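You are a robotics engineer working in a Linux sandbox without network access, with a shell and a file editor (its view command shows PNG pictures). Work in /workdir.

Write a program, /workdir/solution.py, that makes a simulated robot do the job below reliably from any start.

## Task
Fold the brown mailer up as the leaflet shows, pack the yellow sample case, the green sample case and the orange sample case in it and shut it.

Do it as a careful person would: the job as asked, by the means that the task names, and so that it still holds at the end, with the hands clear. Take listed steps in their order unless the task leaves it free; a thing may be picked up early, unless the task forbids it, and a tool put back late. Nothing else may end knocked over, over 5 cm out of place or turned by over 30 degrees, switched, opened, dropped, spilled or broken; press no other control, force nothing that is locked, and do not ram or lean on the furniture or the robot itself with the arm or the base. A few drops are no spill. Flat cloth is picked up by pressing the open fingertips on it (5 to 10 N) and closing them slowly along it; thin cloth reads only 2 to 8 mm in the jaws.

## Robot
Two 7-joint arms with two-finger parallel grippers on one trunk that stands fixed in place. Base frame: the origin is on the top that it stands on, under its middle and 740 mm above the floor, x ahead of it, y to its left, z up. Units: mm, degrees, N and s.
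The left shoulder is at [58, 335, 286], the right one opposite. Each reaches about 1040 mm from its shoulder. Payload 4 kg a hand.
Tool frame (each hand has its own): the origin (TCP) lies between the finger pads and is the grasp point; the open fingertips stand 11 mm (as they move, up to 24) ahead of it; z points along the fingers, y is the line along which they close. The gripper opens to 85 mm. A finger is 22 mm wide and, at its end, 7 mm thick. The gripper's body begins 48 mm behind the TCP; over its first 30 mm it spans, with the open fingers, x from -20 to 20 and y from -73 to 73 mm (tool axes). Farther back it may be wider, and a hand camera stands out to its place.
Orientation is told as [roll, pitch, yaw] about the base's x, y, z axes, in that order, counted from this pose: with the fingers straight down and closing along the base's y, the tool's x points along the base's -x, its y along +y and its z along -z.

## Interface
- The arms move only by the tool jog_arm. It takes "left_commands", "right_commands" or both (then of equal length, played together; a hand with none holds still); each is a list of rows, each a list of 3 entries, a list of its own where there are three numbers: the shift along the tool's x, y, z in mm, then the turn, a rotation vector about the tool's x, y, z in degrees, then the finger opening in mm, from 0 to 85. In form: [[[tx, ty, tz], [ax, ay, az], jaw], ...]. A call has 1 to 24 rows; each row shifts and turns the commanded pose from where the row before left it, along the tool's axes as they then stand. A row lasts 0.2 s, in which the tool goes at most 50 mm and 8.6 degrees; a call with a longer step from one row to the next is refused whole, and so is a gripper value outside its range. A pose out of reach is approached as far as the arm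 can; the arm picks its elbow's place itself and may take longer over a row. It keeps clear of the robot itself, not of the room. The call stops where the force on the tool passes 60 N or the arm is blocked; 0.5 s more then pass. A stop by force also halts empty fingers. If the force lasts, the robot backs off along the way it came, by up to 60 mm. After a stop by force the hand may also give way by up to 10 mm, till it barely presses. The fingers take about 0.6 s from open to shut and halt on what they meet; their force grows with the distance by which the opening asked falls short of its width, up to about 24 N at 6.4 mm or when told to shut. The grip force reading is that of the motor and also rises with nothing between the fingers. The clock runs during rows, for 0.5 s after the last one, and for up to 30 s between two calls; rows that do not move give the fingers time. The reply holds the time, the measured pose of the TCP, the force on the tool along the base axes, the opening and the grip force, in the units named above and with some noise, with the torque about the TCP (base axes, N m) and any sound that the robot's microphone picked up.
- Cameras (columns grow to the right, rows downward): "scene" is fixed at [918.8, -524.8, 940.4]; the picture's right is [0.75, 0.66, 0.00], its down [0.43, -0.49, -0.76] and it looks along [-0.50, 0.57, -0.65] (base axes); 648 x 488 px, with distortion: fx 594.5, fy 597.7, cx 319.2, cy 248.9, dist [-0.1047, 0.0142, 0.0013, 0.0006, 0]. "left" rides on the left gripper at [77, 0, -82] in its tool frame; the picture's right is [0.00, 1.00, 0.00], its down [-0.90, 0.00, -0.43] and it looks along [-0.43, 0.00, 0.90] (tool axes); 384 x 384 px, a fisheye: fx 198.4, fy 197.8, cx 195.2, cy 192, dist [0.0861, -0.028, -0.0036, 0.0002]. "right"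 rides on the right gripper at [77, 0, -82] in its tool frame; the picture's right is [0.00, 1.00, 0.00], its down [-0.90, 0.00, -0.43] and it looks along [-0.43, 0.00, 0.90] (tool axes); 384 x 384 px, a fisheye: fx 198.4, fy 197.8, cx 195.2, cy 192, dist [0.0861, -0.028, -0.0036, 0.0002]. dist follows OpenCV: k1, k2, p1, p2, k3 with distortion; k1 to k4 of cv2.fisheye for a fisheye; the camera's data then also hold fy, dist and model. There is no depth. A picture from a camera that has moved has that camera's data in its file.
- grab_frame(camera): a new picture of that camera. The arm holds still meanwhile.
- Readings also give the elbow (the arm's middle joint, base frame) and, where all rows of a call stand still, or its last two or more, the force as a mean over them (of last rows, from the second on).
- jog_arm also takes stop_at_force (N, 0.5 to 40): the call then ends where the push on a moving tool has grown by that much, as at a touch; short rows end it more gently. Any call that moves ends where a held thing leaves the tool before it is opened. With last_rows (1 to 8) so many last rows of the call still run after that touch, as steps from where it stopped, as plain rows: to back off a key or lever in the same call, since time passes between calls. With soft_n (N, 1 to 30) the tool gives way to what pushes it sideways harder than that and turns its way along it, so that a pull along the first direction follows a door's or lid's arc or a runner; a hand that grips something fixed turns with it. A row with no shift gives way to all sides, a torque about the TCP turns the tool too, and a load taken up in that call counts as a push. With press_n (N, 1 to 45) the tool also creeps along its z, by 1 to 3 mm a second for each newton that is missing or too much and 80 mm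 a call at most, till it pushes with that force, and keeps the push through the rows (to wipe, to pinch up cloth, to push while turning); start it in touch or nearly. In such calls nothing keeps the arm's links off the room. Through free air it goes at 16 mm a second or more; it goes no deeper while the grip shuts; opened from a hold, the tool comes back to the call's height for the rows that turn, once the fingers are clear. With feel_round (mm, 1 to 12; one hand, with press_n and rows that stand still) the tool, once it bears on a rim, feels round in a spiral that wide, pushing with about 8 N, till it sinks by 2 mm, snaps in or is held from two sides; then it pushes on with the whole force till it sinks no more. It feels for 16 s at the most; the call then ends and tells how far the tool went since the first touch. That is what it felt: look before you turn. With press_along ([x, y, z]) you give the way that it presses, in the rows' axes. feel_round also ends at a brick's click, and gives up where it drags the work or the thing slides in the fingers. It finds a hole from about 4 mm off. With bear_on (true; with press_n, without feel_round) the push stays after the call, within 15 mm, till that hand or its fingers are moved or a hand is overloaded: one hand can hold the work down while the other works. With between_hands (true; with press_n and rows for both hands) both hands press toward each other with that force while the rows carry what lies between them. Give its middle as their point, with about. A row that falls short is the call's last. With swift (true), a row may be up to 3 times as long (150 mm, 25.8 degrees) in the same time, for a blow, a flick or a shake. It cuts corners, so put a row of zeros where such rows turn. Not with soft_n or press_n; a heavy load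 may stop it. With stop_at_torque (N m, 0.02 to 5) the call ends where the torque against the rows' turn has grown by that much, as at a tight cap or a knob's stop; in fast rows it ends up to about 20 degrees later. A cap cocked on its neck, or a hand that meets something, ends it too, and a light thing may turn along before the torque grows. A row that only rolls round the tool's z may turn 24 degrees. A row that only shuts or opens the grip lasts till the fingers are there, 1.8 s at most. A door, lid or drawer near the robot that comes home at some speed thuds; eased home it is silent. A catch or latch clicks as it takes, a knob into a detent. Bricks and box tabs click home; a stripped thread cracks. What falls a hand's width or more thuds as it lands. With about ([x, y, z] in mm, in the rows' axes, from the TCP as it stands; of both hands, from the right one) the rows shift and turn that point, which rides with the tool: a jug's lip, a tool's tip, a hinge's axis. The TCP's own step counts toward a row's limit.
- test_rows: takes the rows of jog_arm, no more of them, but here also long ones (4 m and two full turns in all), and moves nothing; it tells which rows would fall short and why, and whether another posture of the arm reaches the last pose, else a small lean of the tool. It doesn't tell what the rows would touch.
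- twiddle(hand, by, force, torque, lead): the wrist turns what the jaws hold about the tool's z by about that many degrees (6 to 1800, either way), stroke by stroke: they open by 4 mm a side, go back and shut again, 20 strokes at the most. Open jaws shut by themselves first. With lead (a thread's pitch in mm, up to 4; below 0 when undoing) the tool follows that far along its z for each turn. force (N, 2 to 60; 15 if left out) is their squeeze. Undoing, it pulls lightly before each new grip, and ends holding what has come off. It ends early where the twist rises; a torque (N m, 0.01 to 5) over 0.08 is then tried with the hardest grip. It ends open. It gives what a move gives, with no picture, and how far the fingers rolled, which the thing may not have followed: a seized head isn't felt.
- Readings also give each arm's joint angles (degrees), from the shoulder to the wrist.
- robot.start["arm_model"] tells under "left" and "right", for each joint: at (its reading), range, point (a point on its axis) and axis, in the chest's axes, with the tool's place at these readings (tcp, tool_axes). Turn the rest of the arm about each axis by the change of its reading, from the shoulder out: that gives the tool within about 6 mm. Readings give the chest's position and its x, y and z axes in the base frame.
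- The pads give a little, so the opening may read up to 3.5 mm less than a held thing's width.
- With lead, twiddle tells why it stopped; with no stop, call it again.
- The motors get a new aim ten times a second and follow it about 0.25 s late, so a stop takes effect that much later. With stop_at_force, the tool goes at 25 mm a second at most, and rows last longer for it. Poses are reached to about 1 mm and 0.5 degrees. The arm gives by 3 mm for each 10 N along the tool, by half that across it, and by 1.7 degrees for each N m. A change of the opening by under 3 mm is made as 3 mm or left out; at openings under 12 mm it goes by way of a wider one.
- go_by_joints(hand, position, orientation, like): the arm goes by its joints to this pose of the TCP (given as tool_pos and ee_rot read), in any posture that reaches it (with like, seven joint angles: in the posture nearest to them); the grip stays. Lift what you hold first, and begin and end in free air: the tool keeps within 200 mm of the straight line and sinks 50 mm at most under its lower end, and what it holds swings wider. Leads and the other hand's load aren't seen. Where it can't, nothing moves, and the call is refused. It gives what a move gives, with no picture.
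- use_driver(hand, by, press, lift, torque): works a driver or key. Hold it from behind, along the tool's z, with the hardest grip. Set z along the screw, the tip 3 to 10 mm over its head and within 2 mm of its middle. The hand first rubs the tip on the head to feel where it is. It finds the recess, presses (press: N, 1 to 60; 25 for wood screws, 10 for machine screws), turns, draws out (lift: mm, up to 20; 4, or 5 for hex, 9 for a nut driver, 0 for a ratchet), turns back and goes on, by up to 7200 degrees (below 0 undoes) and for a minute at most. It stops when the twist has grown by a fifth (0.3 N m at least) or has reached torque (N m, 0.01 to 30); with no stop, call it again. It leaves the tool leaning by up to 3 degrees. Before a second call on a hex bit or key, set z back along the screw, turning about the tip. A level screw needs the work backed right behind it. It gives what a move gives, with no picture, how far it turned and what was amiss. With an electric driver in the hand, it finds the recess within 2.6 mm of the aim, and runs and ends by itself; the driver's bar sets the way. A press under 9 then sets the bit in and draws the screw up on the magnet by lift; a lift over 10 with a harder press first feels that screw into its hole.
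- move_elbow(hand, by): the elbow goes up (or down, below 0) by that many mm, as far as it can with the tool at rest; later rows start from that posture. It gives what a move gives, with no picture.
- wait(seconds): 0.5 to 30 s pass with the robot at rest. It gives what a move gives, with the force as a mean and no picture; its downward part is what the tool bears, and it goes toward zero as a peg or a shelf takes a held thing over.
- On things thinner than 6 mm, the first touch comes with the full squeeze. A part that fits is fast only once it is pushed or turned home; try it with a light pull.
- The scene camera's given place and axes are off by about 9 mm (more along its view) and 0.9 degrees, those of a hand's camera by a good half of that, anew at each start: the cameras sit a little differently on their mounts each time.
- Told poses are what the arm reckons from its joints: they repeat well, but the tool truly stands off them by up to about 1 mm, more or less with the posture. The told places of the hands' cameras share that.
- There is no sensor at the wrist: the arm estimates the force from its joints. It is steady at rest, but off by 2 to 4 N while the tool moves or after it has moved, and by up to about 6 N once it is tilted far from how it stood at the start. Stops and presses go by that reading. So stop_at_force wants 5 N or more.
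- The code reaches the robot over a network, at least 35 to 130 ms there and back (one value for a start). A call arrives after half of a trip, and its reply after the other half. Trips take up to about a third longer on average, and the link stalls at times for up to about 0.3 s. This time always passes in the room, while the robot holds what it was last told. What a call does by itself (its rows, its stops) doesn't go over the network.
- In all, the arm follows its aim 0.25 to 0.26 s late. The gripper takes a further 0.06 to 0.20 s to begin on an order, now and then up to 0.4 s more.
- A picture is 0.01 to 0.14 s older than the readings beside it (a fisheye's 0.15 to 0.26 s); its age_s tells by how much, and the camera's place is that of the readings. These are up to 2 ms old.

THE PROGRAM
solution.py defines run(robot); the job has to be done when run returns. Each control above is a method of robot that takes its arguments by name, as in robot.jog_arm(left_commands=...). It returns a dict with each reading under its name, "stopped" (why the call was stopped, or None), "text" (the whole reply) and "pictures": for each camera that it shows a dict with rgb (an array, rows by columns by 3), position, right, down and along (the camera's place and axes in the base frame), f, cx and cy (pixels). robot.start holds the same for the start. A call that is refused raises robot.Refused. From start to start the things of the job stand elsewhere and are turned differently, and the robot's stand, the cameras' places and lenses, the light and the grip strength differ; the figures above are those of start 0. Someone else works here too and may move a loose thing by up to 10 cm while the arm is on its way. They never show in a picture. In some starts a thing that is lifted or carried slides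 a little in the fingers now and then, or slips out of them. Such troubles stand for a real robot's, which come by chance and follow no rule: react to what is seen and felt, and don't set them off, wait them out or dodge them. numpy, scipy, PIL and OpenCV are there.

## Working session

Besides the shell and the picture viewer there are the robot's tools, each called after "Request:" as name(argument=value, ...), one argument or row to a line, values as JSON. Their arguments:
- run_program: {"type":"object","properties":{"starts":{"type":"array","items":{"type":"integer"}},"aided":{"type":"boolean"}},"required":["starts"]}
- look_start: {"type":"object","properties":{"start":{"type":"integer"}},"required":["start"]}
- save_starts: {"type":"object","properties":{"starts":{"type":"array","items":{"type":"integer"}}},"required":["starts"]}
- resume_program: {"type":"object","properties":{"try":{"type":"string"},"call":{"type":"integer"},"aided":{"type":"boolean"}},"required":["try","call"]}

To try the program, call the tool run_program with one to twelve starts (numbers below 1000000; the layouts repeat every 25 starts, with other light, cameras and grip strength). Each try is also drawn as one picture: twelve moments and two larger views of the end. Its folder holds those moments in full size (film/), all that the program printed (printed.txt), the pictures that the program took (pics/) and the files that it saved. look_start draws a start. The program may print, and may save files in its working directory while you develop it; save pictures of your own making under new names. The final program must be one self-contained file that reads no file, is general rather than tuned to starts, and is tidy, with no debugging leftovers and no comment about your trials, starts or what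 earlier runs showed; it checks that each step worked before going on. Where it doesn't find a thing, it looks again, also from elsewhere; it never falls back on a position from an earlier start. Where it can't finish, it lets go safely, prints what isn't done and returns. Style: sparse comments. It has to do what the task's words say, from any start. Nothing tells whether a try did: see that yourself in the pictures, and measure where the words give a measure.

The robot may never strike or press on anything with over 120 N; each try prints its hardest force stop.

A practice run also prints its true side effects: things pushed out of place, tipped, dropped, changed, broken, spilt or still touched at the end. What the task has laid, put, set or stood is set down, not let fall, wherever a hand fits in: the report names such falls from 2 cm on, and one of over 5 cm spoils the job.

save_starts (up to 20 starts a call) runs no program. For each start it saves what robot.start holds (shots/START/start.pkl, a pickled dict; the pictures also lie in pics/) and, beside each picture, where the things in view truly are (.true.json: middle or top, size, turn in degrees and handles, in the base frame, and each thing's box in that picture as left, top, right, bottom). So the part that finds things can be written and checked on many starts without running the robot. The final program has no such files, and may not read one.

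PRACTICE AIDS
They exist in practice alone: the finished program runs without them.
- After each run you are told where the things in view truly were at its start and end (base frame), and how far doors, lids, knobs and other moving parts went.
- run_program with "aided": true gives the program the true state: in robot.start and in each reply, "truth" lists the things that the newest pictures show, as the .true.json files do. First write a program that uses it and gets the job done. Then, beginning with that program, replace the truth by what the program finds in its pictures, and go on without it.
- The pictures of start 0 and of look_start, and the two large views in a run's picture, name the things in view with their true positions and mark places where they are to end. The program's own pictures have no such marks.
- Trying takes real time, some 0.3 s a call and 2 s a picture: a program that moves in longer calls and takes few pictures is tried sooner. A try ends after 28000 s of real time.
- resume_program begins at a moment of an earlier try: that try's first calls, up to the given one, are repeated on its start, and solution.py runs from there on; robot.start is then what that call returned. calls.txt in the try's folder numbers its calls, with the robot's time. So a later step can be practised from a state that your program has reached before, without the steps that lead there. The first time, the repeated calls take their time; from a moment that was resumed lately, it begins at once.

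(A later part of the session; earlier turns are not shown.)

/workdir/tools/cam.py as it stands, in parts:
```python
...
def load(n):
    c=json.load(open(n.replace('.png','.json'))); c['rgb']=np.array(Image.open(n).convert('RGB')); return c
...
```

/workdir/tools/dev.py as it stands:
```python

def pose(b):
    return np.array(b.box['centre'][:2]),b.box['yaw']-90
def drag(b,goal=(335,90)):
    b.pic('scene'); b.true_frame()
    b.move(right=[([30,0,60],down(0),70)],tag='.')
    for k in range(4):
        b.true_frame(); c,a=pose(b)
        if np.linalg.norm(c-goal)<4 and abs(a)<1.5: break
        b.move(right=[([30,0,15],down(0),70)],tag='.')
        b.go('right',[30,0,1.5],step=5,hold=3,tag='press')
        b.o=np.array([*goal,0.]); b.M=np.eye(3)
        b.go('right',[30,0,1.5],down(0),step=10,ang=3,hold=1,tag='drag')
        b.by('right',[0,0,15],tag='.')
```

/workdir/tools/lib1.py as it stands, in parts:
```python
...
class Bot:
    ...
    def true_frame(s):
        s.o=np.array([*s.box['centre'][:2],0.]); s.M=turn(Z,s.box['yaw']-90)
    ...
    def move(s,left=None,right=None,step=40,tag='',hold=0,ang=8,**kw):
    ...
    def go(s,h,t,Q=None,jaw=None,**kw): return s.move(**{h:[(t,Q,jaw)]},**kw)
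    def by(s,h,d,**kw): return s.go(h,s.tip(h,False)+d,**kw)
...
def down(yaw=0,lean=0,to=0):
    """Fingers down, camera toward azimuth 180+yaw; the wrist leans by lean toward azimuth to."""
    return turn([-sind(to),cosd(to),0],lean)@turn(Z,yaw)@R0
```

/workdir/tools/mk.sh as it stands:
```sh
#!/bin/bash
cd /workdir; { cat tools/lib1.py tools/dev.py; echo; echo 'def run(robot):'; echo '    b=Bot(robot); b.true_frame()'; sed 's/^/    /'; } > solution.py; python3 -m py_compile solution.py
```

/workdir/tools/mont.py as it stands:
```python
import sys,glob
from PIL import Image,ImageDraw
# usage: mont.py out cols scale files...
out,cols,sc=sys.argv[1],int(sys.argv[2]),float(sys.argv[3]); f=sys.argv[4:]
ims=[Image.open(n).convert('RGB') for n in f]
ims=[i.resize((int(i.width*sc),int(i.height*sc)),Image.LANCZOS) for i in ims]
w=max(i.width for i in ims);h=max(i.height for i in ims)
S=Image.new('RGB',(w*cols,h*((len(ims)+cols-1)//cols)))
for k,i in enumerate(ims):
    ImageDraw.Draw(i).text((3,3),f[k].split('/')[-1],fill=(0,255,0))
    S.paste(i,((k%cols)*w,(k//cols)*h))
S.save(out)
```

Request:
run_program(
  starts=[13,9,1],
  aided=true,
)

```text
start 13: the program ran to its end; ended at 35 s after 18 calls; force stops 0; side effects: none; picture: runs/019_start13/film.png
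truly, at the start (base frame, mm): brown mailer middle [194.0, 11.0, 2.0], turned 102.0 degrees; yellow sample case middle [323.0, -291.0, 9.0], turned 141.0 degrees; brown mailer inside top [190.0, 11.0, 3.0], turned 102.0 degrees; green sample case middle [181.0, -290.0, 9.0], turned -118.0 degrees; orange sample case middle [326.0, 311.0, 9.0], turned -48.0 degrees; brown mailer right front ear middle [250.0, 145.0, 2.0], turned to -0.0 degrees (shut 90.0, open 0.0); brown mailer front wall middle [277.0, 30.0, 2.0], turned to 0.0 degrees (shut 90.0, open 0.0); red cord reel middle [260.0, -425.0, 15.0], turned 90.0 degrees; brown mailer left front ear middle [301.0, -87.0, 2.0], turned to -0.0 degrees (shut 90.0, open 0.0); brown mailer right outer wall middle [166.0, 138.0, 2.0], turned to -0.0 degrees (shut 90.0, open 0.0); blue cord reel middle [230.0, -525.0, 15.0], turned 90.0 degrees; brown mailer right wall top middle [158.0, 173.0, 2.0], turned to 0.0 degrees (shut 90.0, open 0.0); brown mailer left inner wall middle [236.0, -183.0, 2.0], turned to 0.0 degrees (shut 90.0, open 0.0); brown mailer right inner wall middle [151.0, 206.0, 2.0], turned to 0.0 degrees (shut 90.0, open 0.0); brown mailer left wall top middle [229.0, -150.0, 2.0], turned to 0.0 degrees (shut 90.0, open 0.0); brown mailer left outer wall middle [221.0, -116.0, 2.0], turned to -0.0 degrees (shut 90.0, open 0.0)
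truly, at the end (base frame, mm): brown mailer middle [194.0, 11.0, 2.0], turned 102.0 degrees; yellow sample case middle [323.0, -291.0, 9.0], turned 141.0 degrees; brown mailer inside top [190.0, 11.0, 3.0], turned 102.0 degrees; green sample case middle [181.0, -290.0, 9.0], turned -118.0 degrees; orange sample case middle [326.0, 311.0, 9.0], turned -48.0 degrees; brown mailer front wall middle [277.0, 30.0, 2.0], turned to 0.0 degrees (shut 90.0, open 0.0); brown mailer right front ear middle [250.0, 145.0, 2.0], turned to -0.0 degrees (shut 90.0, open 0.0); brown mailer left front ear middle [301.0, -87.0, 2.0], turned to -0.0 degrees (shut 90.0, open 0.0); brown mailer right outer wall middle [166.0, 138.0, 2.0], turned to -0.0 degrees (shut 90.0, open 0.0); brown mailer left outer wall middle [221.0, -116.0, 2.0], turned to -0.0 degrees (shut 90.0, open 0.0); brown mailer right wall top middle [158.0, 173.0, 2.0], turned to 0.0 degrees (shut 90.0, open 0.0); brown mailer left wall top middle [229.0, -150.0, 2.0], turned to 0.0 degrees (shut 90.0, open 0.0); brown mailer right inner wall middle [151.0, 206.0, 2.0], turned to 0.0 degrees (shut 90.0, open 0.0); brown mailer back wall middle [110.0, -7.0, 2.0], turned to -0.0 degrees (shut 90.0, open 0.0); brown mailer left inner wall middle [236.0, -183.0, 2.0], turned to 0.0 degrees (shut 90.0, open 0.0); brown mailer right back ear middle [86.0, 110.0, 2.0], turned to 0.0 degrees (shut 90.0, open 0.0)
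truly, parts that move: brown mailer right front ear turns from 90 (shut) to 0 (open) degrees: -0 at the start, -0 to -0 on the way, -0 at the end; brown mailer front wall turns from 90 (shut) to 0 (open) degrees: 0 at the start, 0 to 0 on the way, 0 at the end; brown mailer left front ear turns from 90 (shut) to 0 (open) degrees: -0 at the start, -0 to -0 on the way, -0 at the end; brown mailer right outer wall turns from 90 (shut) to 0 (open) degrees: -0 at the start, -0 to -0 on the way, -0 at the end; brown mailer right wall top turns from 90 (shut) to 0 (open) degrees: 0 at the start, 0 to 0 on the way, 0 at the end; brown mailer left inner wall turns from 90 (shut) to 0 (open) degrees: 0 at the start, 0 to 0 on the way, 0 at the end; brown mailer right inner wall turns from 90 (shut) to 0 (open) degrees: 0 at the start, 0 to 0 on the way, 0 at the end; brown mailer left wall top turns from 90 (shut) to 0 (open) degrees: 0 at the start, 0 to 0 on the way, 0 at the end
m can: row 13 (row 13: the arm would meet the robot's body; short by 15.0 mm and 0.0 degrees) !!right off 14 j[108.0, 47.8, 71.0, 119.1, -56.2, 57.6, -174.6]
6s press R (36.0 -12.5 6.6) F(1.5 0.1 2.5) g71 |  | (0 0 2) 102 0 !!right off 15 j[103.4, 53.4, 63.1, 121.3, -66.1, 51.8, -167.9]
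10s drag R (24.8 -18.1 6.0) F(0.7 0.7 1.5) g71 |  | (-141 -79 2) 102 0 ## right hand out of reach, approached as far as the arm can: row 15 (row 15: joint 7 at its end (1 is at the shoulder); short by 6.0 mm and 1.0 degrees) !!right off 19 j[93.0, 90.9, 101.9, 96.7, -89.5, 101.8, -175.5]
12s . R (117.2 8.1 20.6) F(2.2 1.0 0.2) g71 |  | (0 0 2) 102 0 ## right hand out of reach, approached as far as the arm can: row 2 (row 2: the arm would meet the robot's body; short by 20.0 mm and 1.0 degrees) !!right off 88 j[100.1, 87.2, 101.0, 107.7, -84.1, 99.6, -166.0]
14s press R (117.2 8.5 7.1) F(1.3 -0.0 0.7) g71 |  | (0 0 2) 102 0 !!right off 88 j[100.4, 85.8, 96.9, 107.8, -84.0, 95.4, -166.4]
16s drag R (38.0 -21.6 6.7) F(1.1 0.6 0.7) g71 |  | (-141 -79 2) 102 0 ## right hand out of reach, approached as far as the arm can: row 8 (row 8: joint 7 at its end (1 is at the shoulder); short by 9.0 mm and 1.0 degrees) !!right off 24 j[91.4, 87.7, 98.0, 95.2, -86.8, 97.9, -175.3]
22s press R (35.8 -22.8 7.0) F(1.2 0.8 1.9) g71 |  | (0 0 2) 102 0 !!right off 24 j[103.7, 54.1, 65.1, 122.8, -67.3, 52.8, -164.6]
27s drag R (41.3 -21.0 7.4) F(1.8 0.8 2.0) g71 |  | (-141 -79 2) 102 0 !!right off 25 j[91.1, 87.0, 97.3, 94.9, -86.4, 97.0, -175.3]
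30s . R (109.1 -2.0 21.5) F(0.8 0.9 1.0) g71 |  | (0 0 2) 102 0 ## right hand out of reach, approached as far as the arm can: row 3 (row 3: the arm would meet the robot's body; short by 36.0 mm and 3.0 degrees) !!right off 79 j[100.8, 84.9, 99.0, 110.0, -82.1, 96.9, -163.5]
31s press R (108.8 -3.0 7.5) F(2.4 1.1 0.8) g71 |  | (0 0 2) 102 0 !!right off 79 j[101.0, 83.6, 95.1, 110.5, -82.3, 92.6, -163.6]
34s drag R (50.5 -23.9 7.1) F(1.2 1.7 0.9) g71 |  | (-141 -79 2) 102 0 ## right hand out of reach, approached as far as the arm can: row 10 (row 10: joint 7 at its end (1 is at the shoulder); short by 9.0 mm and 1.0 degrees) !!right off 32 j[89.8, 86.7, 96.7, 94.0, -86.2, 96.6, -175.3]
35s . R (50.7 -24.7 12.5) F(1.1 0.7 -0.1) g71 |  | (-141 -79 2) 102 0 ## right hand out of reach, approached as far as the arm can: row 1 (row 1: the arm would meet the other arm; short by 9.0 mm and 0.0 degrees) !!right off 32 j[89.7, 86.1, 96.9, 94.0, -85.6, 96.8, -175.2]

start 9: the program ran to its end; ended at 31 s after 18 calls; force stops 0; side effects: none; picture: runs/019_start9/film.png
truly, at the start (base frame, mm): brown mailer middle [192.0, 161.0, 2.0], turned 56.0 degrees; yellow sample case middle [270.0, -182.0, 9.0], turned 123.0 degrees; brown mailer inside top [189.0, 163.0, 3.0], turned 56.0 degrees; green sample case middle [109.0, -219.0, 9.0], turned -23.0 degrees; orange sample case middle [198.0, 424.0, 9.0], turned -14.0 degrees; brown mailer right inner wall middle [302.0, 327.0, 2.0], turned to 0.0 degrees (shut 90.0, open 0.0); brown mailer right wall top middle [283.0, 298.0, 2.0], turned to 0.0 degrees (shut 90.0, open 0.0); brown mailer right front ear middle [328.0, 213.0, 2.0], turned to -0.0 degrees (shut 90.0, open 0.0); brown mailer right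 outer wall middle [264.0, 269.0, 2.0], turned to -0.0 degrees (shut 90.0, open 0.0); brown mailer front wall middle [263.0, 114.0, 2.0], turned to 0.0 degrees (shut 90.0, open 0.0); brown mailer left front ear middle [196.0, 15.0, 2.0], turned to -0.0 degrees (shut 90.0, open 0.0); brown mailer right back ear middle [188.0, 306.0, 2.0], turned to 0.0 degrees (shut 90.0, open 0.0); brown mailer left outer wall middle [120.0, 53.0, 2.0], turned to -0.0 degrees (shut 90.0, open 0.0); brown mailer left wall top middle [101.0, 23.0, 2.0], turned to 0.0 degrees (shut 90.0, open 0.0); brown mailer right lid wing middle [112.0, 346.0, 2.0], turned to 0.0 degrees (shut 90.0, open 0.0); brown mailer left inner wall middle [82.0, -5.0, 2.0], turned to 0.0 degrees (shut 90.0, open 0.0)
truly, at the end (base frame, mm): brown mailer middle [321.0, 102.0, 2.0], turned 77.0 degrees; yellow sample case middle [270.0, -182.0, 9.0], turned 123.0 degrees; brown mailer inside top [317.0, 103.0, 3.0], turned 77.0 degrees; green sample case middle [109.0, -219.0, 9.0], turned -23.0 degrees; orange sample case middle [198.0, 424.0, 9.0], turned -14.0 degrees; brown mailer front wall middle [404.0, 83.0, 2.0], turned to 0.0 degrees (shut 90.0, open 0.0); brown mailer left front ear middle [377.0, -32.0, 2.0], turned to 0.1 degrees (shut 90.0, open 0.0); brown mailer right front ear middle [429.0, 200.0, 2.0], turned to 0.1 degrees (shut 90.0, open 0.0); brown mailer back wall middle [237.0, 121.0, 2.0], turned to -0.0 degrees (shut 90.0, open 0.0); brown mailer left outer wall middle [293.0, -25.0, 2.0], turned to 0.0 degrees (shut 90.0, open 0.0); brown mailer right outer wall middle [349.0, 229.0, 2.0], turned to 0.0 degrees (shut 90.0, open 0.0); brown mailer left wall top middle [285.0,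 -59.0, 2.0], turned to 0.0 degrees (shut 90.0, open 0.0); brown mailer right wall top middle [357.0, 263.0, 2.0], turned to 0.0 degrees (shut 90.0, open 0.0); brown mailer left back ear middle [213.0, 5.0, 2.0], turned to 0.1 degrees (shut 90.0, open 0.0); brown mailer right back ear middle [265.0, 236.0, 2.0], turned to 0.1 degrees (shut 90.0, open 0.0); brown mailer left inner wall middle [278.0, -92.0, 2.0], turned to 0.0 degrees (shut 90.0, open 0.0)
truly, parts that move: brown mailer right inner wall turns from 90 (shut) to 0 (open) degrees: 0 at the start, 0 to 0 on the way, 0 at the end; brown mailer right wall top turns from 90 (shut) to 0 (open) degrees: 0 at the start, 0 to 0 on the way, 0 at the end; brown mailer right front ear turns from 90 (shut) to 0 (open) degrees: -0 at the start, -0 to 0.1 on the way, 0.1 at the end; brown mailer right outer wall turns from 90 (shut) to 0 (open) degrees: -0 at the start, -0 to -0 on the way, 0 at the end; brown mailer front wall turns from 90 (shut) to 0 (open) degrees: 0 at the start, -0.1 to 0 on the way, 0 at the end; brown mailer left front ear turns from 90 (shut) to 0 (open) degrees: -0 at the start, -0 to 0.1 on the way, 0.1 at the end; brown mailer right back ear turns from 90 (shut) to 0 (open) degrees: 0 at the start, 0 to 0.1 on the way, 0.1 at the end; brown mailer left outer wall turns from 90 (shut) to 0 (open) degrees: -0 at the start, -0 to -0 on the way, 0 at the end
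   pic scene ri rt rfe ro F lfe rbe lo lt rw li
6s press R (29.8 0.3 2.7) F(1.0 -1.2 2.8) g69 |  | (0 0 2) 56 0
10s drag R (30.6 -0.3 2.6) F(-2.0 -0.5 3.1) g70 |  | (-97 51 2) 61 0
14s press R (30.2 0.5 3.0) F(0.2 -0.8 2.7) g69 |  | (0 0 2) 61 0
18s drag R (30.0 -0.2 2.9) F(-3.4 1.7 5.6) g70 |  | (-54 31 2) 67 0
22s press R (30.0 0.2 2.9) F(-0.8 1.5 3.1) g69 |  | (0 0 2) 67 0
24s drag R (30.1 0.2 2.9) F(-1.0 -0.4 3.7) g70 |  | (-29 19 2) 73 0
28s press R (29.7 -0.1 2.9) F(-0.9 -0.6 1.8) g69 |  | (0 0 2) 73 0
30s drag R (29.7 0.4 2.9) F(-0.9 -0.1 5.1) g69 |  | (-14 12 2) 77 0

start 1: the program ran to its end; ended at 30 s after 18 calls; force stops 0; side effects: none; picture: runs/019_start1/film.png
truly, at the start (base frame, mm): brown mailer middle [213.0, 90.0, 2.0], turned 123.0 degrees; yellow sample case middle [228.0, -212.0, 9.0], turned -42.0 degrees; brown mailer inside top [210.0, 88.0, 3.0], turned 123.0 degrees; green sample case middle [39.0, -207.0, 9.0], turned -167.0 degrees; orange sample case middle [286.0, 411.0, 9.0], turned 166.0 degrees; brown mailer left inner wall middle [321.0, -77.0, 2.0], turned to 0.0 degrees (shut 90.0, open 0.0); brown mailer left front ear middle [348.0, 36.0, 2.0], turned to -0.0 degrees (shut 90.0, open 0.0); brown mailer left wall top middle [302.0, -48.0, 2.0], turned to 0.0 degrees (shut 90.0, open 0.0); brown mailer left outer wall middle [284.0, -19.0, 2.0], turned to -0.0 degrees (shut 90.0, open 0.0); brown mailer front wall middle [285.0, 136.0, 2.0], turned to 0.0 degrees (shut 90.0, open 0.0); brown mailer right front ear middle [220.0, 236.0, 2.0], turned to -0.0 degrees (shut 90.0, open 0.0); brown mailer left back ear middle [207.0, -55.0, 2.0], turned to 0.0 degrees (shut 90.0, open 0.0); red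 cord reel middle [260.0, -325.0, 15.0], turned 90.0 degrees
truly, at the end (base frame, mm): brown mailer middle [317.0, 93.0, 2.0], turned 105.0 degrees; yellow sample case middle [228.0, -212.0, 9.0], turned -42.0 degrees; brown mailer inside top [313.0, 92.0, 3.0], turned 105.0 degrees; green sample case middle [39.0, -207.0, 9.0], turned -167.0 degrees; orange sample case middle [286.0, 411.0, 9.0], turned 166.0 degrees; brown mailer front wall middle [399.0, 115.0, 2.0], turned to 0.0 degrees (shut 90.0, open 0.0); brown mailer left front ear middle [428.0, 0.0, 2.0], turned to 0.2 degrees (shut 90.0, open 0.0); brown mailer left outer wall middle [350.0, -33.0, 2.0], turned to 0.0 degrees (shut 90.0, open 0.0); brown mailer back wall middle [234.0, 71.0, 2.0], turned to 0.0 degrees (shut 90.0, open 0.0); brown mailer right front ear middle [368.0, 229.0, 2.0], turned to 0.0 degrees (shut 90.0, open 0.0); brown mailer right outer wall middle [284.0, 219.0, 2.0], turned to 0.0 degrees (shut 90.0, open 0.0); brown mailer left wall top middle [359.0, -66.0, 2.0], turned to 0.0 degrees (shut 90.0, open 0.0); brown mailer left back ear middle [266.0, -43.0, 2.0], turned to 0.1 degrees (shut 90.0, open 0.0); brown mailer right wall top middle [275.0, 253.0, 2.0], turned to 0.0 degrees (shut 90.0, open 0.0); brown mailer right back ear middle [205.0, 187.0, 2.0], turned to 0.0 degrees (shut 90.0, open 0.0); brown mailer left inner wall middle [367.0, -99.0, 2.0], turned to -0.0 degrees (shut 90.0, open 0.0)
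truly, parts that move: brown mailer left inner wall turns from 90 (shut) to 0 (open) degrees: 0 at the start, 0 to 0 on the way, -0 at the end; brown mailer left front ear turns from 90 (shut) to 0 (open) degrees: -0 at the start, -0 to 0.2 on the way, 0.2 at the end; brown mailer left wall top turns from 90 (shut) to 0 (open) degrees: 0 at the start, 0 to 0 on the way, 0 at the end; brown mailer left outer wall turns from 90 (shut) to 0 (open) degrees: -0 at the start, -0 to -0 on the way, 0 at the end; brown mailer front wall turns from 90 (shut) to 0 (open) degrees: 0 at the start, 0 to 0 on the way, 0 at the end; brown mailer right front ear turns from 90 (shut) to 0 (open) degrees: -0 at the start, -0 to -0 on the way, 0 at the end; brown mailer left back ear turns from 90 (shut) to 0 (open) degrees: 0 at the start, 0 to 0.1 on the way, 0.1 at the end; brown mailer back wall turns from 90 (shut) to 0 (open) degrees: -0 at the start, -0 to -0 on the way, 0 at the end
   pic scene li lfe lt lo F rfe lbe
7s press R (30.4 -1.0 2.7) F(1.3 -0.1 2.2) g70 |  | (0 0 2) 123 0
10s drag R (30.9 -0.3 2.6) F(-0.2 0.5 3.8) g70 |  | (-86 4 2) 118 0
15s press R (29.9 -0.2 2.5) F(-0.5 -1.8 4.0) g71 |  | (0 0 2) 118 0
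18s drag R (29.8 -0.3 2.4) F(-0.3 0.1 5.7) g71 |  | (-49 6 2) 112 0
21s press R (29.1 0.4 2.6) F(0.7 -0.1 3.7) g70 |  | (0 0 2) 112 0
24s drag R (29.9 -0.2 2.6) F(-0.4 -0.3 3.1) g70 |  | (-27 5 2) 107 0
28s press R (29.3 0.2 2.7) F(0.5 0.5 4.1) g70 |  | (0 0 2) 107 0
30s drag R (29.4 -0.1 2.6) F(0.9 0.6 3.2) g70 |  | (-18 3 2) 105 0
```

```bash
cd /workdir && tools/mk.sh <<'E'
b.move(right=[([60,0,200],down(-90),70),([30,0,60],down(-180),70)],tag='.')
sg=1
for z,step,jaw,lean in((-7,10,70,0),(-7,3,70,0),(0,3,70,0),(-7,25,70,0),(-7,10,0,0),(-7,10,0,30),(-7,10,70,30),(-14,10,70,0)):
    b.true_frame(); Q=down(-180,lean,0)
    b.move(right=[([10,0,15],Q,jaw)],tag='.')
    b.go('right',[10,0,z],step=5,hold=3,tag='.')
    b.by('right',[50*sg,0,0],step=step,hold=1,tag=f'z{z} step{step} jaw{jaw} lean{lean}')
    b.by('right',[0,0,25],tag='.'); sg=-sg
E
```

```text
(no output)
```

Request:
run_program(
  starts=[18],
  aided=true,
)

```text
start 18: the program ran to its end; ended at 58 s after 37 calls; force stops 0; side effects: none; picture: runs/020_start18/film.png
truly, at the start (base frame, mm): brown mailer middle [260.0, 45.0, 2.0], turned 92.0 degrees; yellow sample case middle [319.0, -342.0, 9.0], turned -31.0 degrees; brown mailer inside top [256.0, 45.0, 3.0], turned 92.0 degrees; green sample case middle [45.0, -206.0, 9.0], turned 39.0 degrees; orange sample case middle [326.0, 329.0, 9.0], turned -90.0 degrees; brown mailer right front ear middle [340.0, 167.0, 2.0], turned to -0.0 degrees (shut 90.0, open 0.0); brown mailer front wall middle [345.0, 48.0, 2.0], turned to 0.0 degrees (shut 90.0, open 0.0); brown mailer right outer wall middle [255.0, 175.0, 2.0], turned to -0.0 degrees (shut 90.0, open 0.0); brown mailer right wall top middle [254.0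, 209.0, 2.0], turned to 0.0 degrees (shut 90.0, open 0.0); brown mailer right inner wall middle [253.0, 244.0, 2.0], turned to 0.0 degrees (shut 90.0, open 0.0); brown mailer left front ear middle [349.0, -71.0, 2.0], turned to -0.0 degrees (shut 90.0, open 0.0); brown mailer right back ear middle [172.0, 160.0, 2.0], turned to 0.0 degrees (shut 90.0, open 0.0); brown mailer back wall middle [175.0, 41.0, 2.0], turned to -0.0 degrees (shut 90.0, open 0.0); brown mailer left outer wall middle [265.0, -85.0, 2.0], turned to -0.0 degrees (shut 90.0, open 0.0); red cord reel middle [260.0, -425.0, 15.0], turned 90.0 degrees; brown mailer left inner wall middle [268.0, -154.0, 2.0], turned to 0.0 degrees (shut 90.0, open 0.0)
truly, at the end (base frame, mm): brown mailer middle [253.0, 55.0, 2.0], turned 92.0 degrees; yellow sample case middle [319.0, -342.0, 9.0], turned -31.0 degrees; brown mailer inside top [249.0, 55.0, 3.0], turned 92.0 degrees; green sample case middle [45.0, -206.0, 9.0], turned 39.0 degrees; orange sample case middle [326.0, 329.0, 9.0], turned -90.0 degrees; brown mailer back wall middle [167.0, 53.0, 2.0], turned to 0.1 degrees (shut 90.0, open 0.0); brown mailer front wall middle [338.0, 57.0, 2.0], turned to 0.6 degrees (shut 90.0, open 0.0); brown mailer left outer wall middle [256.0, -75.0, 2.0], turned to 0.1 degrees (shut 90.0, open 0.0); brown mailer right outer wall middle [249.0, 185.0, 2.0], turned to 0.2 degrees (shut 90.0, open 0.0); brown mailer left back ear middle [172.0, -66.0, 2.0], turned to 1.2 degrees (shut 90.0, open 0.0); brown mailer right back ear middle [165.0, 171.0, 2.0], turned to 0.6 degrees (shut 90.0, open 0.0); brown mailer left front ear middle [340.0, -62.0, 2.0], turned to 0.8 degrees (shut 90.0, open 0.0); brown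 mailer right front ear middle [334.0, 176.0, 2.0], turned to 0.5 degrees (shut 90.0, open 0.0); brown mailer lid middle [83.0, 50.0, 2.0], turned to -0.1 degrees (shut 90.0, open 0.0); brown mailer left wall top middle [257.0, -110.0, 2.0], turned to -0.0 degrees (shut 90.0, open 0.0); brown mailer right wall top middle [248.0, 220.0, 2.0], turned to -0.1 degrees (shut 90.0, open 0.0)
truly, parts that move: brown mailer right front ear turns from 90 (shut) to 0 (open) degrees: -0 at the start, -0 to 0.6 on the way, 0.5 at the end; brown mailer front wall turns from 90 (shut) to 0 (open) degrees: 0 at the start, 0 to 0.6 on the way, 0.6 at the end; brown mailer right outer wall turns from 90 (shut) to 0 (open) degrees: -0 at the start, -0 to 0.3 on the way, 0.2 at the end; brown mailer right wall top turns from 90 (shut) to 0 (open) degrees: 0 at the start, -0.2 to 0 on the way, -0.1 at the end; brown mailer right inner wall turns from 90 (shut) to 0 (open) degrees: 0 at the start, 0 to 0 on the way, 0 at the end; brown mailer left front ear turns from 90 (shut) to 0 (open) degrees: -0 at the start, -0 to 0.8 on the way, 0.8 at the end; brown mailer right back ear turns from 90 (shut) to 0 (open) degrees: 0 at the start, 0 to 0.6 on the way, 0.6 at the end; brown mailer back wall turns from 90 (shut) to 0 (open) degrees: -0 at the start, -0 to 0.1 on the way, 0.1 at the end
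11s z-7 step10 jaw70 lean0 R (58.9 2.0 -2.5) F(-4.6 0.8 9.1) g73 | lbe=1 | (42 2 2) 92 0
12s . (again) R (60.0 -0.6 18.5) F(0.4 0.8 -1.0) g70 | lbe=1 | (42 2 2) 92 0
19s z-7 step3 jaw70 lean0 R (-36.8 1.1 -2.7) F(2.8 1.1 6.8) g74 | lbe=1 | (-38 2 2) 92 0
21s . (again) R (-40.6 0.2 18.3) F(-0.1 -0.3 -0.4) g70 | lbe=1 | (-39 2 2) 92 0
28s z0 step3 jaw70 lean0 R (58.0 1.0 2.6) F(-3.0 0.6 7.2) g71 | lbe=1 | (37 1 2) 92 0
32s z-7 step25 jaw70 lean0 R (-35.8 2.4 0.1) F(5.0 0.3 11.7) g73 |  | (-38 3 2) 93 0 !!right off 9 j[65.8, 41.4, 6.0, 110.0, -8.2, 28.3, -52.0]
34s . (again) R (-39.6 -0.2 17.9) F(-0.1 0.1 -0.6) g70 |  | (-39 2 2) 93 0
39s z-7 step10 jaw0 lean0 R (56.3 3.3 2.6) F(-8.0 1.0 18.7) g0 |  | (30 1 2) 93 0 !!right off 11 j[59.2, 42.8, 5.1, 102.7, -7.1, 34.6, -46.1]
41s . R (20.6 -0.8 16.7) F(-0.3 0.8 -0.2) g0 |  | (0 0 2) 92 0 ## right hand out of reach, approached as far as the arm can: row 3 (row 3: the arm would meet the other arm; short by 2.0 mm and 8.0 degrees)
42s . R (21.1 -0.4 13.8) F(-0.3 1.3 0.2) g0 |  | (0 0 2) 92 0 ## right hand out of reach, approached as far as the arm can: row 2 (row 2: the arm would meet the other arm; short by 4.0 mm and 0.0 degrees) !!right off 24 j[49.4, 46.0, -0.4, 93.4, -11.8, 49.7, -39.0]
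44s z-7 step10 jaw0 lean30 R (-22.8 0.7 4.6) F(4.2 0.2 10.2) g0 |  | (-9 0 2) 93 0 !!right off 18 j[53.2, 44.3, -1.1, 100.3, -12.8, 43.2, -41.7]
48s z-7 step10 jaw70 lean30 R (28.0 -1.0 13.3) F(-0.3 1.2 -0.7) g70 |  | (0 0 2) 93 0 ## right hand out of reach, approached as far as the arm can: row 1 (row 1: the arm would meet the other arm; short by 4.0 mm and 0.0 degrees) !!right off 43 j[49.6, 46.9, -0.8, 93.6, -11.4, 48.9, -38.3]
55s z-14 step10 jaw70 lean0 R (-63.6 0.1 -17.6) F(4.2 0.1 11.7) g77 | lbe=1 lfe=1 | (-33 2 2) 91 0 !!right off 29 j[97.2, 44.8, 24.4, 120.6, -0.8, 12.7, -75.8]
58s . (again) R (-40.9 -0.1 9.9) F(0.7 0.9 -0.3) g70 | lbe=1 lfe=1 | (-32 2 2) 92 0
```

```bash
cd /workdir && python3 - <<'E'
import pickle,numpy as np
for n in range(25):
    s=pickle.load(open(f'shots/{n}/start.pkl','rb'))
    print(n,np.round(s['left_tool_pos']),np.round(s['left_ee_rot']),np.round(s['right_tool_pos']),np.round(s['right_ee_rot']),np.round(s['pictures']['scene']['position']))
print(s['arm_model']['right'])
E
```

```text
0 [473. 624. 288.] [ 0. -0.  0.] [376.  10. 305.] [-0.  0.  0.] [ 919. -525.  940.]
1 [517. 295. 284.] [0. 0. 0.] [535. -94. 269.] [ 0.  0. -0.] [ 998. -682. 1399.]
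2 [486. 397. 258.] [ 0. -0. -0.] [ 448. -105.  255.] [0. 0. 0.] [ 835. -700.  837.]
3 [367.  86. 339.] [-0. -0.  0.] [ 476. -261.  335.] [ 0. -0.  0.] [574. 478. 819.]
4 [395. 442. 290.] [0. 0. 0.] [458. -43. 244.] [ 0.  0. -0.] [ 422. -615.  612.]
5 [432. 159. 321.] [0. 0. 0.] [ 473. -269.  271.] [ 0.  0. -0.] [766. 897. 838.]
6 [495. 397. 246.] [ 0. -0.  0.] [450. -93. 310.] [ 0. -0.  0.] [ 986. -927. 1185.]
7 [530. 413. 244.] [ 0. -0. -0.] [376. -14. 320.] [ 0.  0. -0.] [ 572. -457.  770.]
8 [454. 300. 319.] [0. 0. 0.] [373. -50. 298.] [0. 0. 0.] [ 841. -760.  798.]
9 [408. 359. 317.] [0. 0. 0.] [376. -14. 334.] [0. 0. 0.] [ 407. -459.  838.]
10 [474. 536. 313.] [0. 0. 0.] [375.  34. 319.] [0. 0. 0.] [ 593. -527.  651.]
11 [416. 478. 285.] [0. 0. 0.] [375.  24. 288.] [ 0. -0.  0.] [ 422. -586.  670.]
12 [429. 167. 292.] [0. 0. 0.] [ 421. -186.  315.] [ 0. -0. -0.] [ 377. -553.  772.]
13 [441. 131. 301.] [0. 0. 0.] [ 527. -362.  245.] [ 0. -0.  0.] [634. 650. 656.]
14 [455. 480. 282.] [ 0. -0.  0.] [376.  23. 324.] [ 0. -0.  0.] [ 720. -804.  799.]
15 [444. 118. 298.] [-0. -0. -0.] [ 430. -165.  318.] [0. 0. 0.] [582. 597. 740.]
16 [466. 280. 295.] [-0. -0.  0.] [ 436. -146.  323.] [ 0. -0.  0.] [ 503. -610.  620.]
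17 [401. 520. 300.] [ 0. -0.  0.] [375.  32. 258.] [ 0. -0. -0.] [ 616. -546.  638.]
18 [436. 147. 276.] [-0.  0.  0.] [ 464. -284.  334.] [ 0. -0. -0.] [1002. -838. 1417.]
19 [434. 152. 266.] [-0.  0.  0.] [ 409. -209.  340.] [0. 0. 0.] [ 778. -662.  973.]
20 [448. 307. 310.] [ 0. -0.  0.] [450. -97. 295.] [ 0. -0. -0.] [ 683. -497.  578.]
21 [422. 576. 302.] [0. 0. 0.] [370.  68. 309.] [ 0. -0. -0.] [ 245. 1052.  681.]
22 [425. 174. 262.] [0. 0. 0.] [ 438. -142.  318.] [ 0. -0.  0.] [ 534. -512.  728.]
23 [434. 481. 260.] [0. 0. 0.] [377.  10. 325.] [ 0. -0. -0.] [ 647. -439.  683.]
24 [483. 250. 284.] [ 0. -0.  0.] [ 448. -103.  321.] [-0.  0.  0.] [ 688. -596.  620.]
{'at': [14.55, 21.17, -23.19, 79.52, 8.32, 81.02, 142.34], 'range': [[-175.0, 175.0], [-126.0, 126.0], [-175.0, 175.0], [2.0, 145.0], [-175.0, 175.0], [-117.0, 117.0], [-175.0, 175.0]], 'point': [[60.0, -330.0, -128.3], [61.4, -335.2, 0.0], [136.5, -322.3, 196.2], [206.3, -298.1, 393.3], [365.6, -167.3, 361.5], [448.3, -103.3, 344.9], [448.2, -103.3, 177.4]], 'axis': [[0.0, 0.0, 1.0], [-0.2513, 0.9679, 0.0], [-0.3496, -0.0908, -0.9325], [-0.5864, 0.7974, 0.1422], [-0.7821, -0.6031, 0.1569], [-0.6108, 0.7918, -0.0007], [0.0002, 0.001, 1.0]], 'slides': [False, False, False, False, False, False, False], 'tcp': [448.1, -103.5, 35.4], 'tool_axes': [[-1.0, 0.0002, 0.0002], [0.0002, 1.0, -0.001], [-0.0002, -0.001, -1.0]]}
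```

```bash
cd /workdir && cat > tools/lib2.py <<'E'
import math
import numpy as np
from scipy.spatial.transform import Rotation as Rot
R0=np.diag([-1.,1,-1])
def sind(a): return math.sin(math.radians(a))
def cosd(a): return math.cos(math.radians(a))
def rot2(a): return np.array([[cosd(a),-sind(a)],[sind(a),cosd(a)]])
def rotv(v): return Rot.from_rotvec(v,degrees=True).as_matrix()
def reach(jaw): return 24-57.2+math.sqrt(57.5**2-(jaw/2-5.7)**2)
def fmt(v,n=1): return '('+' '.join(f'{x:.{n}f}' for x in v)+')'
SHORT={'front wall':'F','back wall':'B','lid':'L','tuck flap':'T'}
for s_,c_ in (('left','l'),('right','r')):
    for n_,k_ in (('front ear','fe'),('back ear','be'),('outer wall','o'),('wall top','t'),('inner wall','i'),('lid wing','w')): SHORT[s_+' '+n_]=c_+k_
def tool(s):
    R=rotv([-s[5],s[4],0])@rotv([0,0,s[3]])@R0
    return s[:3]-R[:,2]*reach(s[6]),R
def at(f=None,r=None,z=None,yaw=None,lean=(None,None),jaw=None):
    return np.array([f,r,z,yaw,*lean,jaw],float)
HAND={1:'left',-1:'right'}
class Bot:
    def __init__(s,robot):
        s.r=robot; s.last=robot.start; s.o=np.zeros(2); s.a=0.; s.ang={}; s.cases={}; s.cmd={}; s.moved=[]
        for h in HAND:
            j=robot.start[HAND[h]+'_joint angles']; g=robot.start[HAND[h]+'_finger_gap']
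            p=robot.start[HAND[h]+'_tool_pos']
            near=j[6]-180+math.degrees(math.atan2(p[1]-335*h,p[0]-58))
            near=h*120
            s.cmd[h]=np.array([0,0,0,near,0,0,0 if g<6 else min(85,g)]); s.cmd[h]=s.measured(h)
        s.note(robot.start)
    def measured(s,h):
        R=Rot.from_euler('xyz',s.last[HAND[h]+'_ee_rot'],degrees=True).as_matrix()@R0
        up=-R[:,2]; n=max(np.hypot(*up[:2]),1e-9); lean=up[:2]/n*math.degrees(math.atan2(n,up[2]))
        Y=rotv([lean[1],-lean[0],0])@R@R0; old=s.cmd[h]
        yaw=old[3]+(math.degrees(math.atan2(Y[1,0],Y[0,0]))-old[3]+180)%360-180
        return np.array([*(s.last[HAND[h]+'_tool_pos']+R[:,2]*reach(old[6])),yaw,*lean,old[6]])
    def note(s,r):
        s.seen={}
        for t in r.get('truth',[]):
            if t['name']=='brown mailer': s.box=t
            if t['name'].startswith('brown mailer ') and 'now' in t: s.seen[SHORT[t['name'][13:]]]=t['now']
            if 'sample case' in t['name'] and 'centre' in t: s.cases[t['name'].split()[0]]=t
        s.ang.update(s.seen)
    def true_frame(s):
        s.o=np.array(s.box['centre'][:2]); s.a=s.box['yaw']-90
    def local(s,w):
        M=rot2(-s.a); return np.array([*M@(w[:2]-s.o),w[2],w[3]-s.a,*M@w[4:6],w[6]])
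    def world(s,w):
        M=rot2(s.a); return np.array([*M@w[:2]+s.o,w[2],w[3]+s.a,*M@w[4:6],w[6]])
    def now(s,h): return s.local(s.cmd[h])
    def force(s,h):
        F=np.array(s.last.get(HAND[h]+'_mean force',s.last[HAND[h]+'_contact_force'])); return np.array([*rot2(-s.a)@F[:2],F[2]])
    def say(s,tag=''):
        o=f"{s.last['time']:.0f}s {tag}"
        for h in s.moved: o+=f" {HAND[h][0].upper()}{fmt(s.local(s.measured(h))[:3])} F{fmt(s.force(h),0)} g{s.last[HAND[h]+'_finger_gap']:.0f}"
        o+=' | '+' '.join(f'{k}={v:.0f}' for k,v in s.seen.items() if abs(v)>1.4)
        b=s.box; o+=f" | {fmt(rot2(-s.a)@(np.array(b['centre'][:2])-s.o),0)} {b['yaw']-90-s.a:.0f} {b['tilt'] or ''}"
        if s.last['stopped']: o+=' STOP '+s.last['stopped'][11:75]
        extra=[l for l in s.last['text'].split('\n') if not l.startswith(('time','left_','right_','chest','left joints','right joints','stopped'))]
        if extra: o+=' ## '+' / '.join(extra).replace(' out of reach, approached as far as the arm can','')[:200]
        for h in s.moved:
            e=np.linalg.norm(s.measured(h)[:3]-s.cmd[h][:3])
            if e>12: o+=f' !!{HAND[h]} off {e:.0f} j{fmt(s.last[HAND[h]+"_joint angles"],0)}'
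        print(o)
    def move(s,ways,step=40,ang=8,hold=0,tag='.',**kw):
        ways={h:list(w) if isinstance(w,list) else [w] for h,w in ways.items()}
        cur={h:s.now(h) for h in ways}; path=[]
        for i in range(max(map(len,ways.values()))):
            goal={h:np.where(np.isnan(w[i]),cur[h],w[i]) if i<len(w) else cur[h] for h,w in ways.items()}
            n=1
            for h in ways:
                d=goal[h]-cur[h]; n=max(n,math.ceil(max(np.linalg.norm(d[:3])/step,np.linalg.norm(d[3:6])/ang)-1e-6))
            path+=[{h:s.world(cur[h]+(goal[h]-cur[h])*k/n) for h in ways} for k in range(1,n+1)]
            cur=goal
        path+=path[-1:]*hold; s.moved=list(ways)
        for i in range(0,len(path),24):
            rows={HAND[h]+'_commands':[] for h in ways}
            for st in path[i:i+24]:
                for h,w in st.items():
                    (p,R),(q,Q)=tool(s.cmd[h]),tool(w)
                    rows[HAND[h]+'_commands'].append([(R.T@(q-p)).tolist(),Rot.from_matrix(R.T@Q).as_rotvec(degrees=True).tolist(),float(w[6])])
                    s.cmd[h]=w
            s.last=s.r.jog_arm(**rows,**kw); s.note(s.last)
            if s.last['stopped']:
                for h in ways: s.cmd[h]=s.measured(h)
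                if 'held thing left' in s.last['stopped']: return s.move(cur,step,ang,hold,str(tag)+'(again)')
                break
            if 'reach' in s.last['text'] and i+24<len(path): s.say('part')
        if tag!='.' or s.last['stopped'] or 'reach' in s.last['text']: s.say(tag)
        return s.last['stopped']
    def go(s,h,*way,**kw): return s.move({h:list(way)},**kw)
    def wait(s,t,tag='.'):
        s.last=s.r.wait(seconds=t); s.note(s.last)
        if tag!='.': s.say(tag)
    def pic(s,*cams):
        for c in cams or ('scene',):
            r=s.r.grab_frame(camera=c); s.note(r)
            print('   pic',c,' '.join(f'{k}={v:.0f}' if abs(v)>1.4 else k for k,v in s.seen.items()))
        return r['pictures'][c]
E
cat > tools/dev.py <<'E'

L,R=1,-1
def park(b):
    b.o=np.zeros(2); b.a=0
    b.move({L:at(420,300,230,0,(0,0),0),R:at(420,-120,230,0,(0,0),0)})
    b.move({L:at(yaw=180),R:at(yaw=-180)})
def drag(b,goal=np.array([330.,90])):
    for k in range(5):
        b.true_frame(); c,a=b.o,b.a
        print('at',c,a)
        if np.linalg.norm(c-goal)<5 and abs(a)<1.5: break
        b.move({h:[at(35,h*110,60,h*180-a,(0,0),0),at(z=10)] for h in(L,R)})
        b.move({h:at(z=-2) for h in(L,R)},step=5,hold=2)
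        b.o=c+(goal-c)*1.1; b.a=-a*.1
        b.move({h:at(35,h*110,-2,h*180-b.a) for h in(L,R)},step=10,hold=1,tag='drag')
        b.move({h:at(z=20) for h in(L,R)})
def arc(fn,a0,a1,d=8): return [fn(a) for a in np.linspace(a0,a1,max(2,int(abs(a1-a0)/d)+1))]
def front(b,top=152):
    r=-30
    b.move({L:[at(z=60),at(-20,r,40,180,(-30,0),0),at(z=10)],R:[at(z=60),at(150,-110,60),at(150,r,40,-180,(30,0),0),at(140,r,-15),at(112,r,-15)]})
    b.go(L,at(z=-2),step=5,hold=2,tag='hold')
    def pt(a,d=50): return at(54+d*cosd(a)+1.5*sind(a)+9.5,r,1.5+d*sind(a)-1.5*cosd(a)-5.5)
    b.go(R,*arc(pt,0,60),step=10,tag=60)
    b.go(R,*arc(pt,60,top),step=10,hold=22,tag=top)
    b.go(R,*arc(pt,top,70),at(130,r,70),step=10,tag='rel')
E
sed -i 's/lib1/lib2/' tools/mk.sh; tools/mk.sh <<'E'
park(b); b.pic('left','right'); drag(b); b.pic('scene'); front(b); b.pic('right')
E
```

```text
(no output)
```

Request:
run_program(
  starts=[9],
  aided=true,
)

```text
start 9: the program ran to its end; ended at 64 s after 33 calls; force stops 0; side effects: none; picture: runs/021_start9/film.png
truly, at the start (base frame, mm): brown mailer middle [192.0, 161.0, 2.0], turned 56.0 degrees; yellow sample case middle [270.0, -182.0, 9.0], turned 123.0 degrees; brown mailer inside top [189.0, 163.0, 3.0], turned 56.0 degrees; green sample case middle [109.0, -219.0, 9.0], turned -23.0 degrees; orange sample case middle [198.0, 424.0, 9.0], turned -14.0 degrees; brown mailer right inner wall middle [302.0, 327.0, 2.0], turned to 0.0 degrees (shut 90.0, open 0.0); brown mailer right wall top middle [283.0, 298.0, 2.0], turned to 0.0 degrees (shut 90.0, open 0.0); brown mailer right front ear middle [328.0, 213.0, 2.0], turned to -0.0 degrees (shut 90.0, open 0.0); brown mailer right outer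 wall middle [264.0, 269.0, 2.0], turned to -0.0 degrees (shut 90.0, open 0.0); brown mailer front wall middle [263.0, 114.0, 2.0], turned to 0.0 degrees (shut 90.0, open 0.0); brown mailer left front ear middle [196.0, 15.0, 2.0], turned to -0.0 degrees (shut 90.0, open 0.0); brown mailer right back ear middle [188.0, 306.0, 2.0], turned to 0.0 degrees (shut 90.0, open 0.0); brown mailer left outer wall middle [120.0, 53.0, 2.0], turned to -0.0 degrees (shut 90.0, open 0.0); brown mailer left wall top middle [101.0, 23.0, 2.0], turned to 0.0 degrees (shut 90.0, open 0.0); brown mailer right lid wing middle [112.0, 346.0, 2.0], turned to 0.0 degrees (shut 90.0, open 0.0); brown mailer left inner wall middle [82.0, -5.0, 2.0], turned to 0.0 degrees (shut 90.0, open 0.0)
truly, at the end (base frame, mm): brown mailer middle [326.0, 90.0, 2.0], turned 88.0 degrees; yellow sample case middle [270.0, -182.0, 9.0], turned 123.0 degrees; brown mailer inside top [322.0, 90.0, 3.0], turned 88.0 degrees; green sample case middle [109.0, -219.0, 9.0], turned -23.0 degrees; orange sample case middle [198.0, 424.0, 9.0], turned -14.0 degrees; brown mailer front wall middle [411.0, 86.0, 2.0], turned to 0.1 degrees (shut 90.0, open 0.0); brown mailer right outer wall middle [331.0, 220.0, 2.0], turned to -0.0 degrees (shut 90.0, open 0.0); brown mailer back wall middle [240.0, 93.0, 2.0], turned to -0.0 degrees (shut 90.0, open 0.0); brown mailer right front ear middle [415.0, 205.0, 2.0], turned to 0.0 degrees (shut 90.0, open 0.0); brown mailer right back ear middle [247.0, 212.0, 2.0], turned to 0.0 degrees (shut 90.0, open 0.0); brown mailer right wall top middle [333.0, 255.0, 2.0], turned to 0.3 degrees (shut 90.0, open 0.0); brown mailer left front ear middle [405.0, -32.0, 2.0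], turned to 0.1 degrees (shut 90.0, open 0.0); brown mailer right inner wall middle [334.0, 289.0, 2.0], turned to -0.0 degrees (shut 90.0, open 0.0); brown mailer left outer wall middle [320.0, -40.0, 2.0], turned to 0.0 degrees (shut 90.0, open 0.0); brown mailer lid middle [157.0, 97.0, 2.0], turned to 0.0 degrees (shut 90.0, open 0.0); brown mailer left back ear middle [237.0, -25.0, 2.0], turned to 0.1 degrees (shut 90.0, open 0.0)
truly, parts that move: brown mailer right inner wall turns from 90 (shut) to 0 (open) degrees: 0 at the start, 0 to 0 on the way, -0 at the end; brown mailer right wall top turns from 90 (shut) to 0 (open) degrees: 0 at the start, 0 to 0.3 on the way, 0.3 at the end; brown mailer right front ear turns from 90 (shut) to 0 (open) degrees: -0 at the start, -0 to -0 on the way, 0 at the end; brown mailer right outer wall turns from 90 (shut) to 0 (open) degrees: -0 at the start, -0 to -0 on the way, -0 at the end; brown mailer front wall turns from 90 (shut) to 0 (open) degrees: 0 at the start, 0 to 0.1 on the way, 0.1 at the end; brown mailer left front ear turns from 90 (shut) to 0 (open) degrees: -0 at the start, -0 to 0.1 on the way, 0.1 at the end; brown mailer right back ear turns from 90 (shut) to 0 (open) degrees: 0 at the start, 0 to 0 on the way, 0 at the end; brown mailer left outer wall turns from 90 (shut) to 0 (open) degrees: -0 at the start, -0 to -0 on the way, 0 at the end
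   pic left ri rfe rt ro rbe F lfe rw B
   pic right ri rfe rt ro rbe F lfe rw B
at [192. 161.] -34.0
19s drag L(32.1 110.0 2.5) F(-8 4 15) g0 R(35.1 -108.3 -0.2) F(-1 0 4) g0 |  | (-53 29) -23 
at [289. 109.] -20.0
26s drag L(33.2 108.7 2.6) F(-3 1 15) g0 R(33.6 -106.5 2.7) F(-6 2 10) g0 |  | (-24 10) -13 
at [310.  96.] -11.0
32s drag L(34.9 106.8 2.7) F(-0 -1 15) g0 R(32.7 -107.8 2.6) F(-6 0 11) g0 |  | (-12 3) -6 
at [320.  92.] -5.0
38s drag L(34.3 108.0 2.6) F(-2 0 15) g0 R(31.9 -108.8 2.6) F(-7 1 11) g0 |  | (-7 0) -4 
at [325.  90.] -3.0
43s drag L(35.3 107.6 2.5) F(-2 -0 15) g0 R(32.6 -109.1 2.5) F(-7 -2 10) g0 |  | (-4 0) -2 
   pic scene ro lfe lo rfe rt lt ri li F rbe lbe
47s . L(5.2 35.3 49.8) F(1 2 -1) g0 R(120.7 -110.3 59.4) F(-0 -0 -2) g0 |  | (-4 0) -2  ## left hand: row 4 (row 4: joint 1 at its end (1 is at the shoulder); short by 34.0 mm and 7.0 degrees) !!left off 81 j(175 -57 99 138 86 70 -132) !!right off 110 j(52 41 21 94 -18 49 -23)
50s hold L(4.6 36.3 38.8) F(1 1 1) g0 |  | (-4 0) -2  !!left off 82 j(175 -69 91 139 88 85 -135)
52s 60 R(75.1 -109.1 94.7) F(1 0 0) g0 |  | (-4 0) -2  !!right off 98 j(58 34 24 99 -17 50 -26)
60s 152 R(23.7 -109.3 44.8) F(1 0 1) g0 |  | (-4 0) -2  !!right off 83 j(61 36 21 109 -20 39 -28)
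64s rel R(95.2 -110.4 142.3) F(0 1 -2) g0 |  | (-4 0) -2  !!right off 114 j(56 32 25 93 -15 59 -27)
   pic right F ro B rfe rbe rt lfe ri lo L lbe
```

```bash
cd /workdir && head -40 runs/021_start9/calls.txt | cut -c1-220; python3 tools/mont.py view/a.png 3 1 runs/021_start9/film/0[0-8]*.png
```

```text
1 2.2 s jog_arm
2 7.5 s jog_arm
3 7.6 s grab_frame
4 7.8 s grab_frame
5 11.0 s jog_arm
6 12.6 s jog_arm
7 18.1 s jog_arm
8 18.9 s jog_arm
9 20.5 s jog_arm
10 22.2 s jog_arm
11 23.8 s jog_arm
12 26.4 s jog_arm
13 27.4 s jog_arm
14 29.0 s jog_arm
15 30.6 s jog_arm
16 32.5 s jog_arm
17 33.3 s jog_arm
18 34.8 s jog_arm
19 36.5 s jog_arm
20 37.9 s jog_arm
21 38.7 s jog_arm
22 40.2 s jog_arm
23 41.8 s jog_arm
24 43.0 s jog_arm
25 44.0 s jog_arm
26 44.2 s grab_frame
27 47.2 s jog_arm
28 49.5 s jog_arm
29 51.7 s jog_arm
30 57.2 s jog_arm
31 59.8 s jog_arm
32 63.9 s jog_arm
33 64.0 s grab_frame
```

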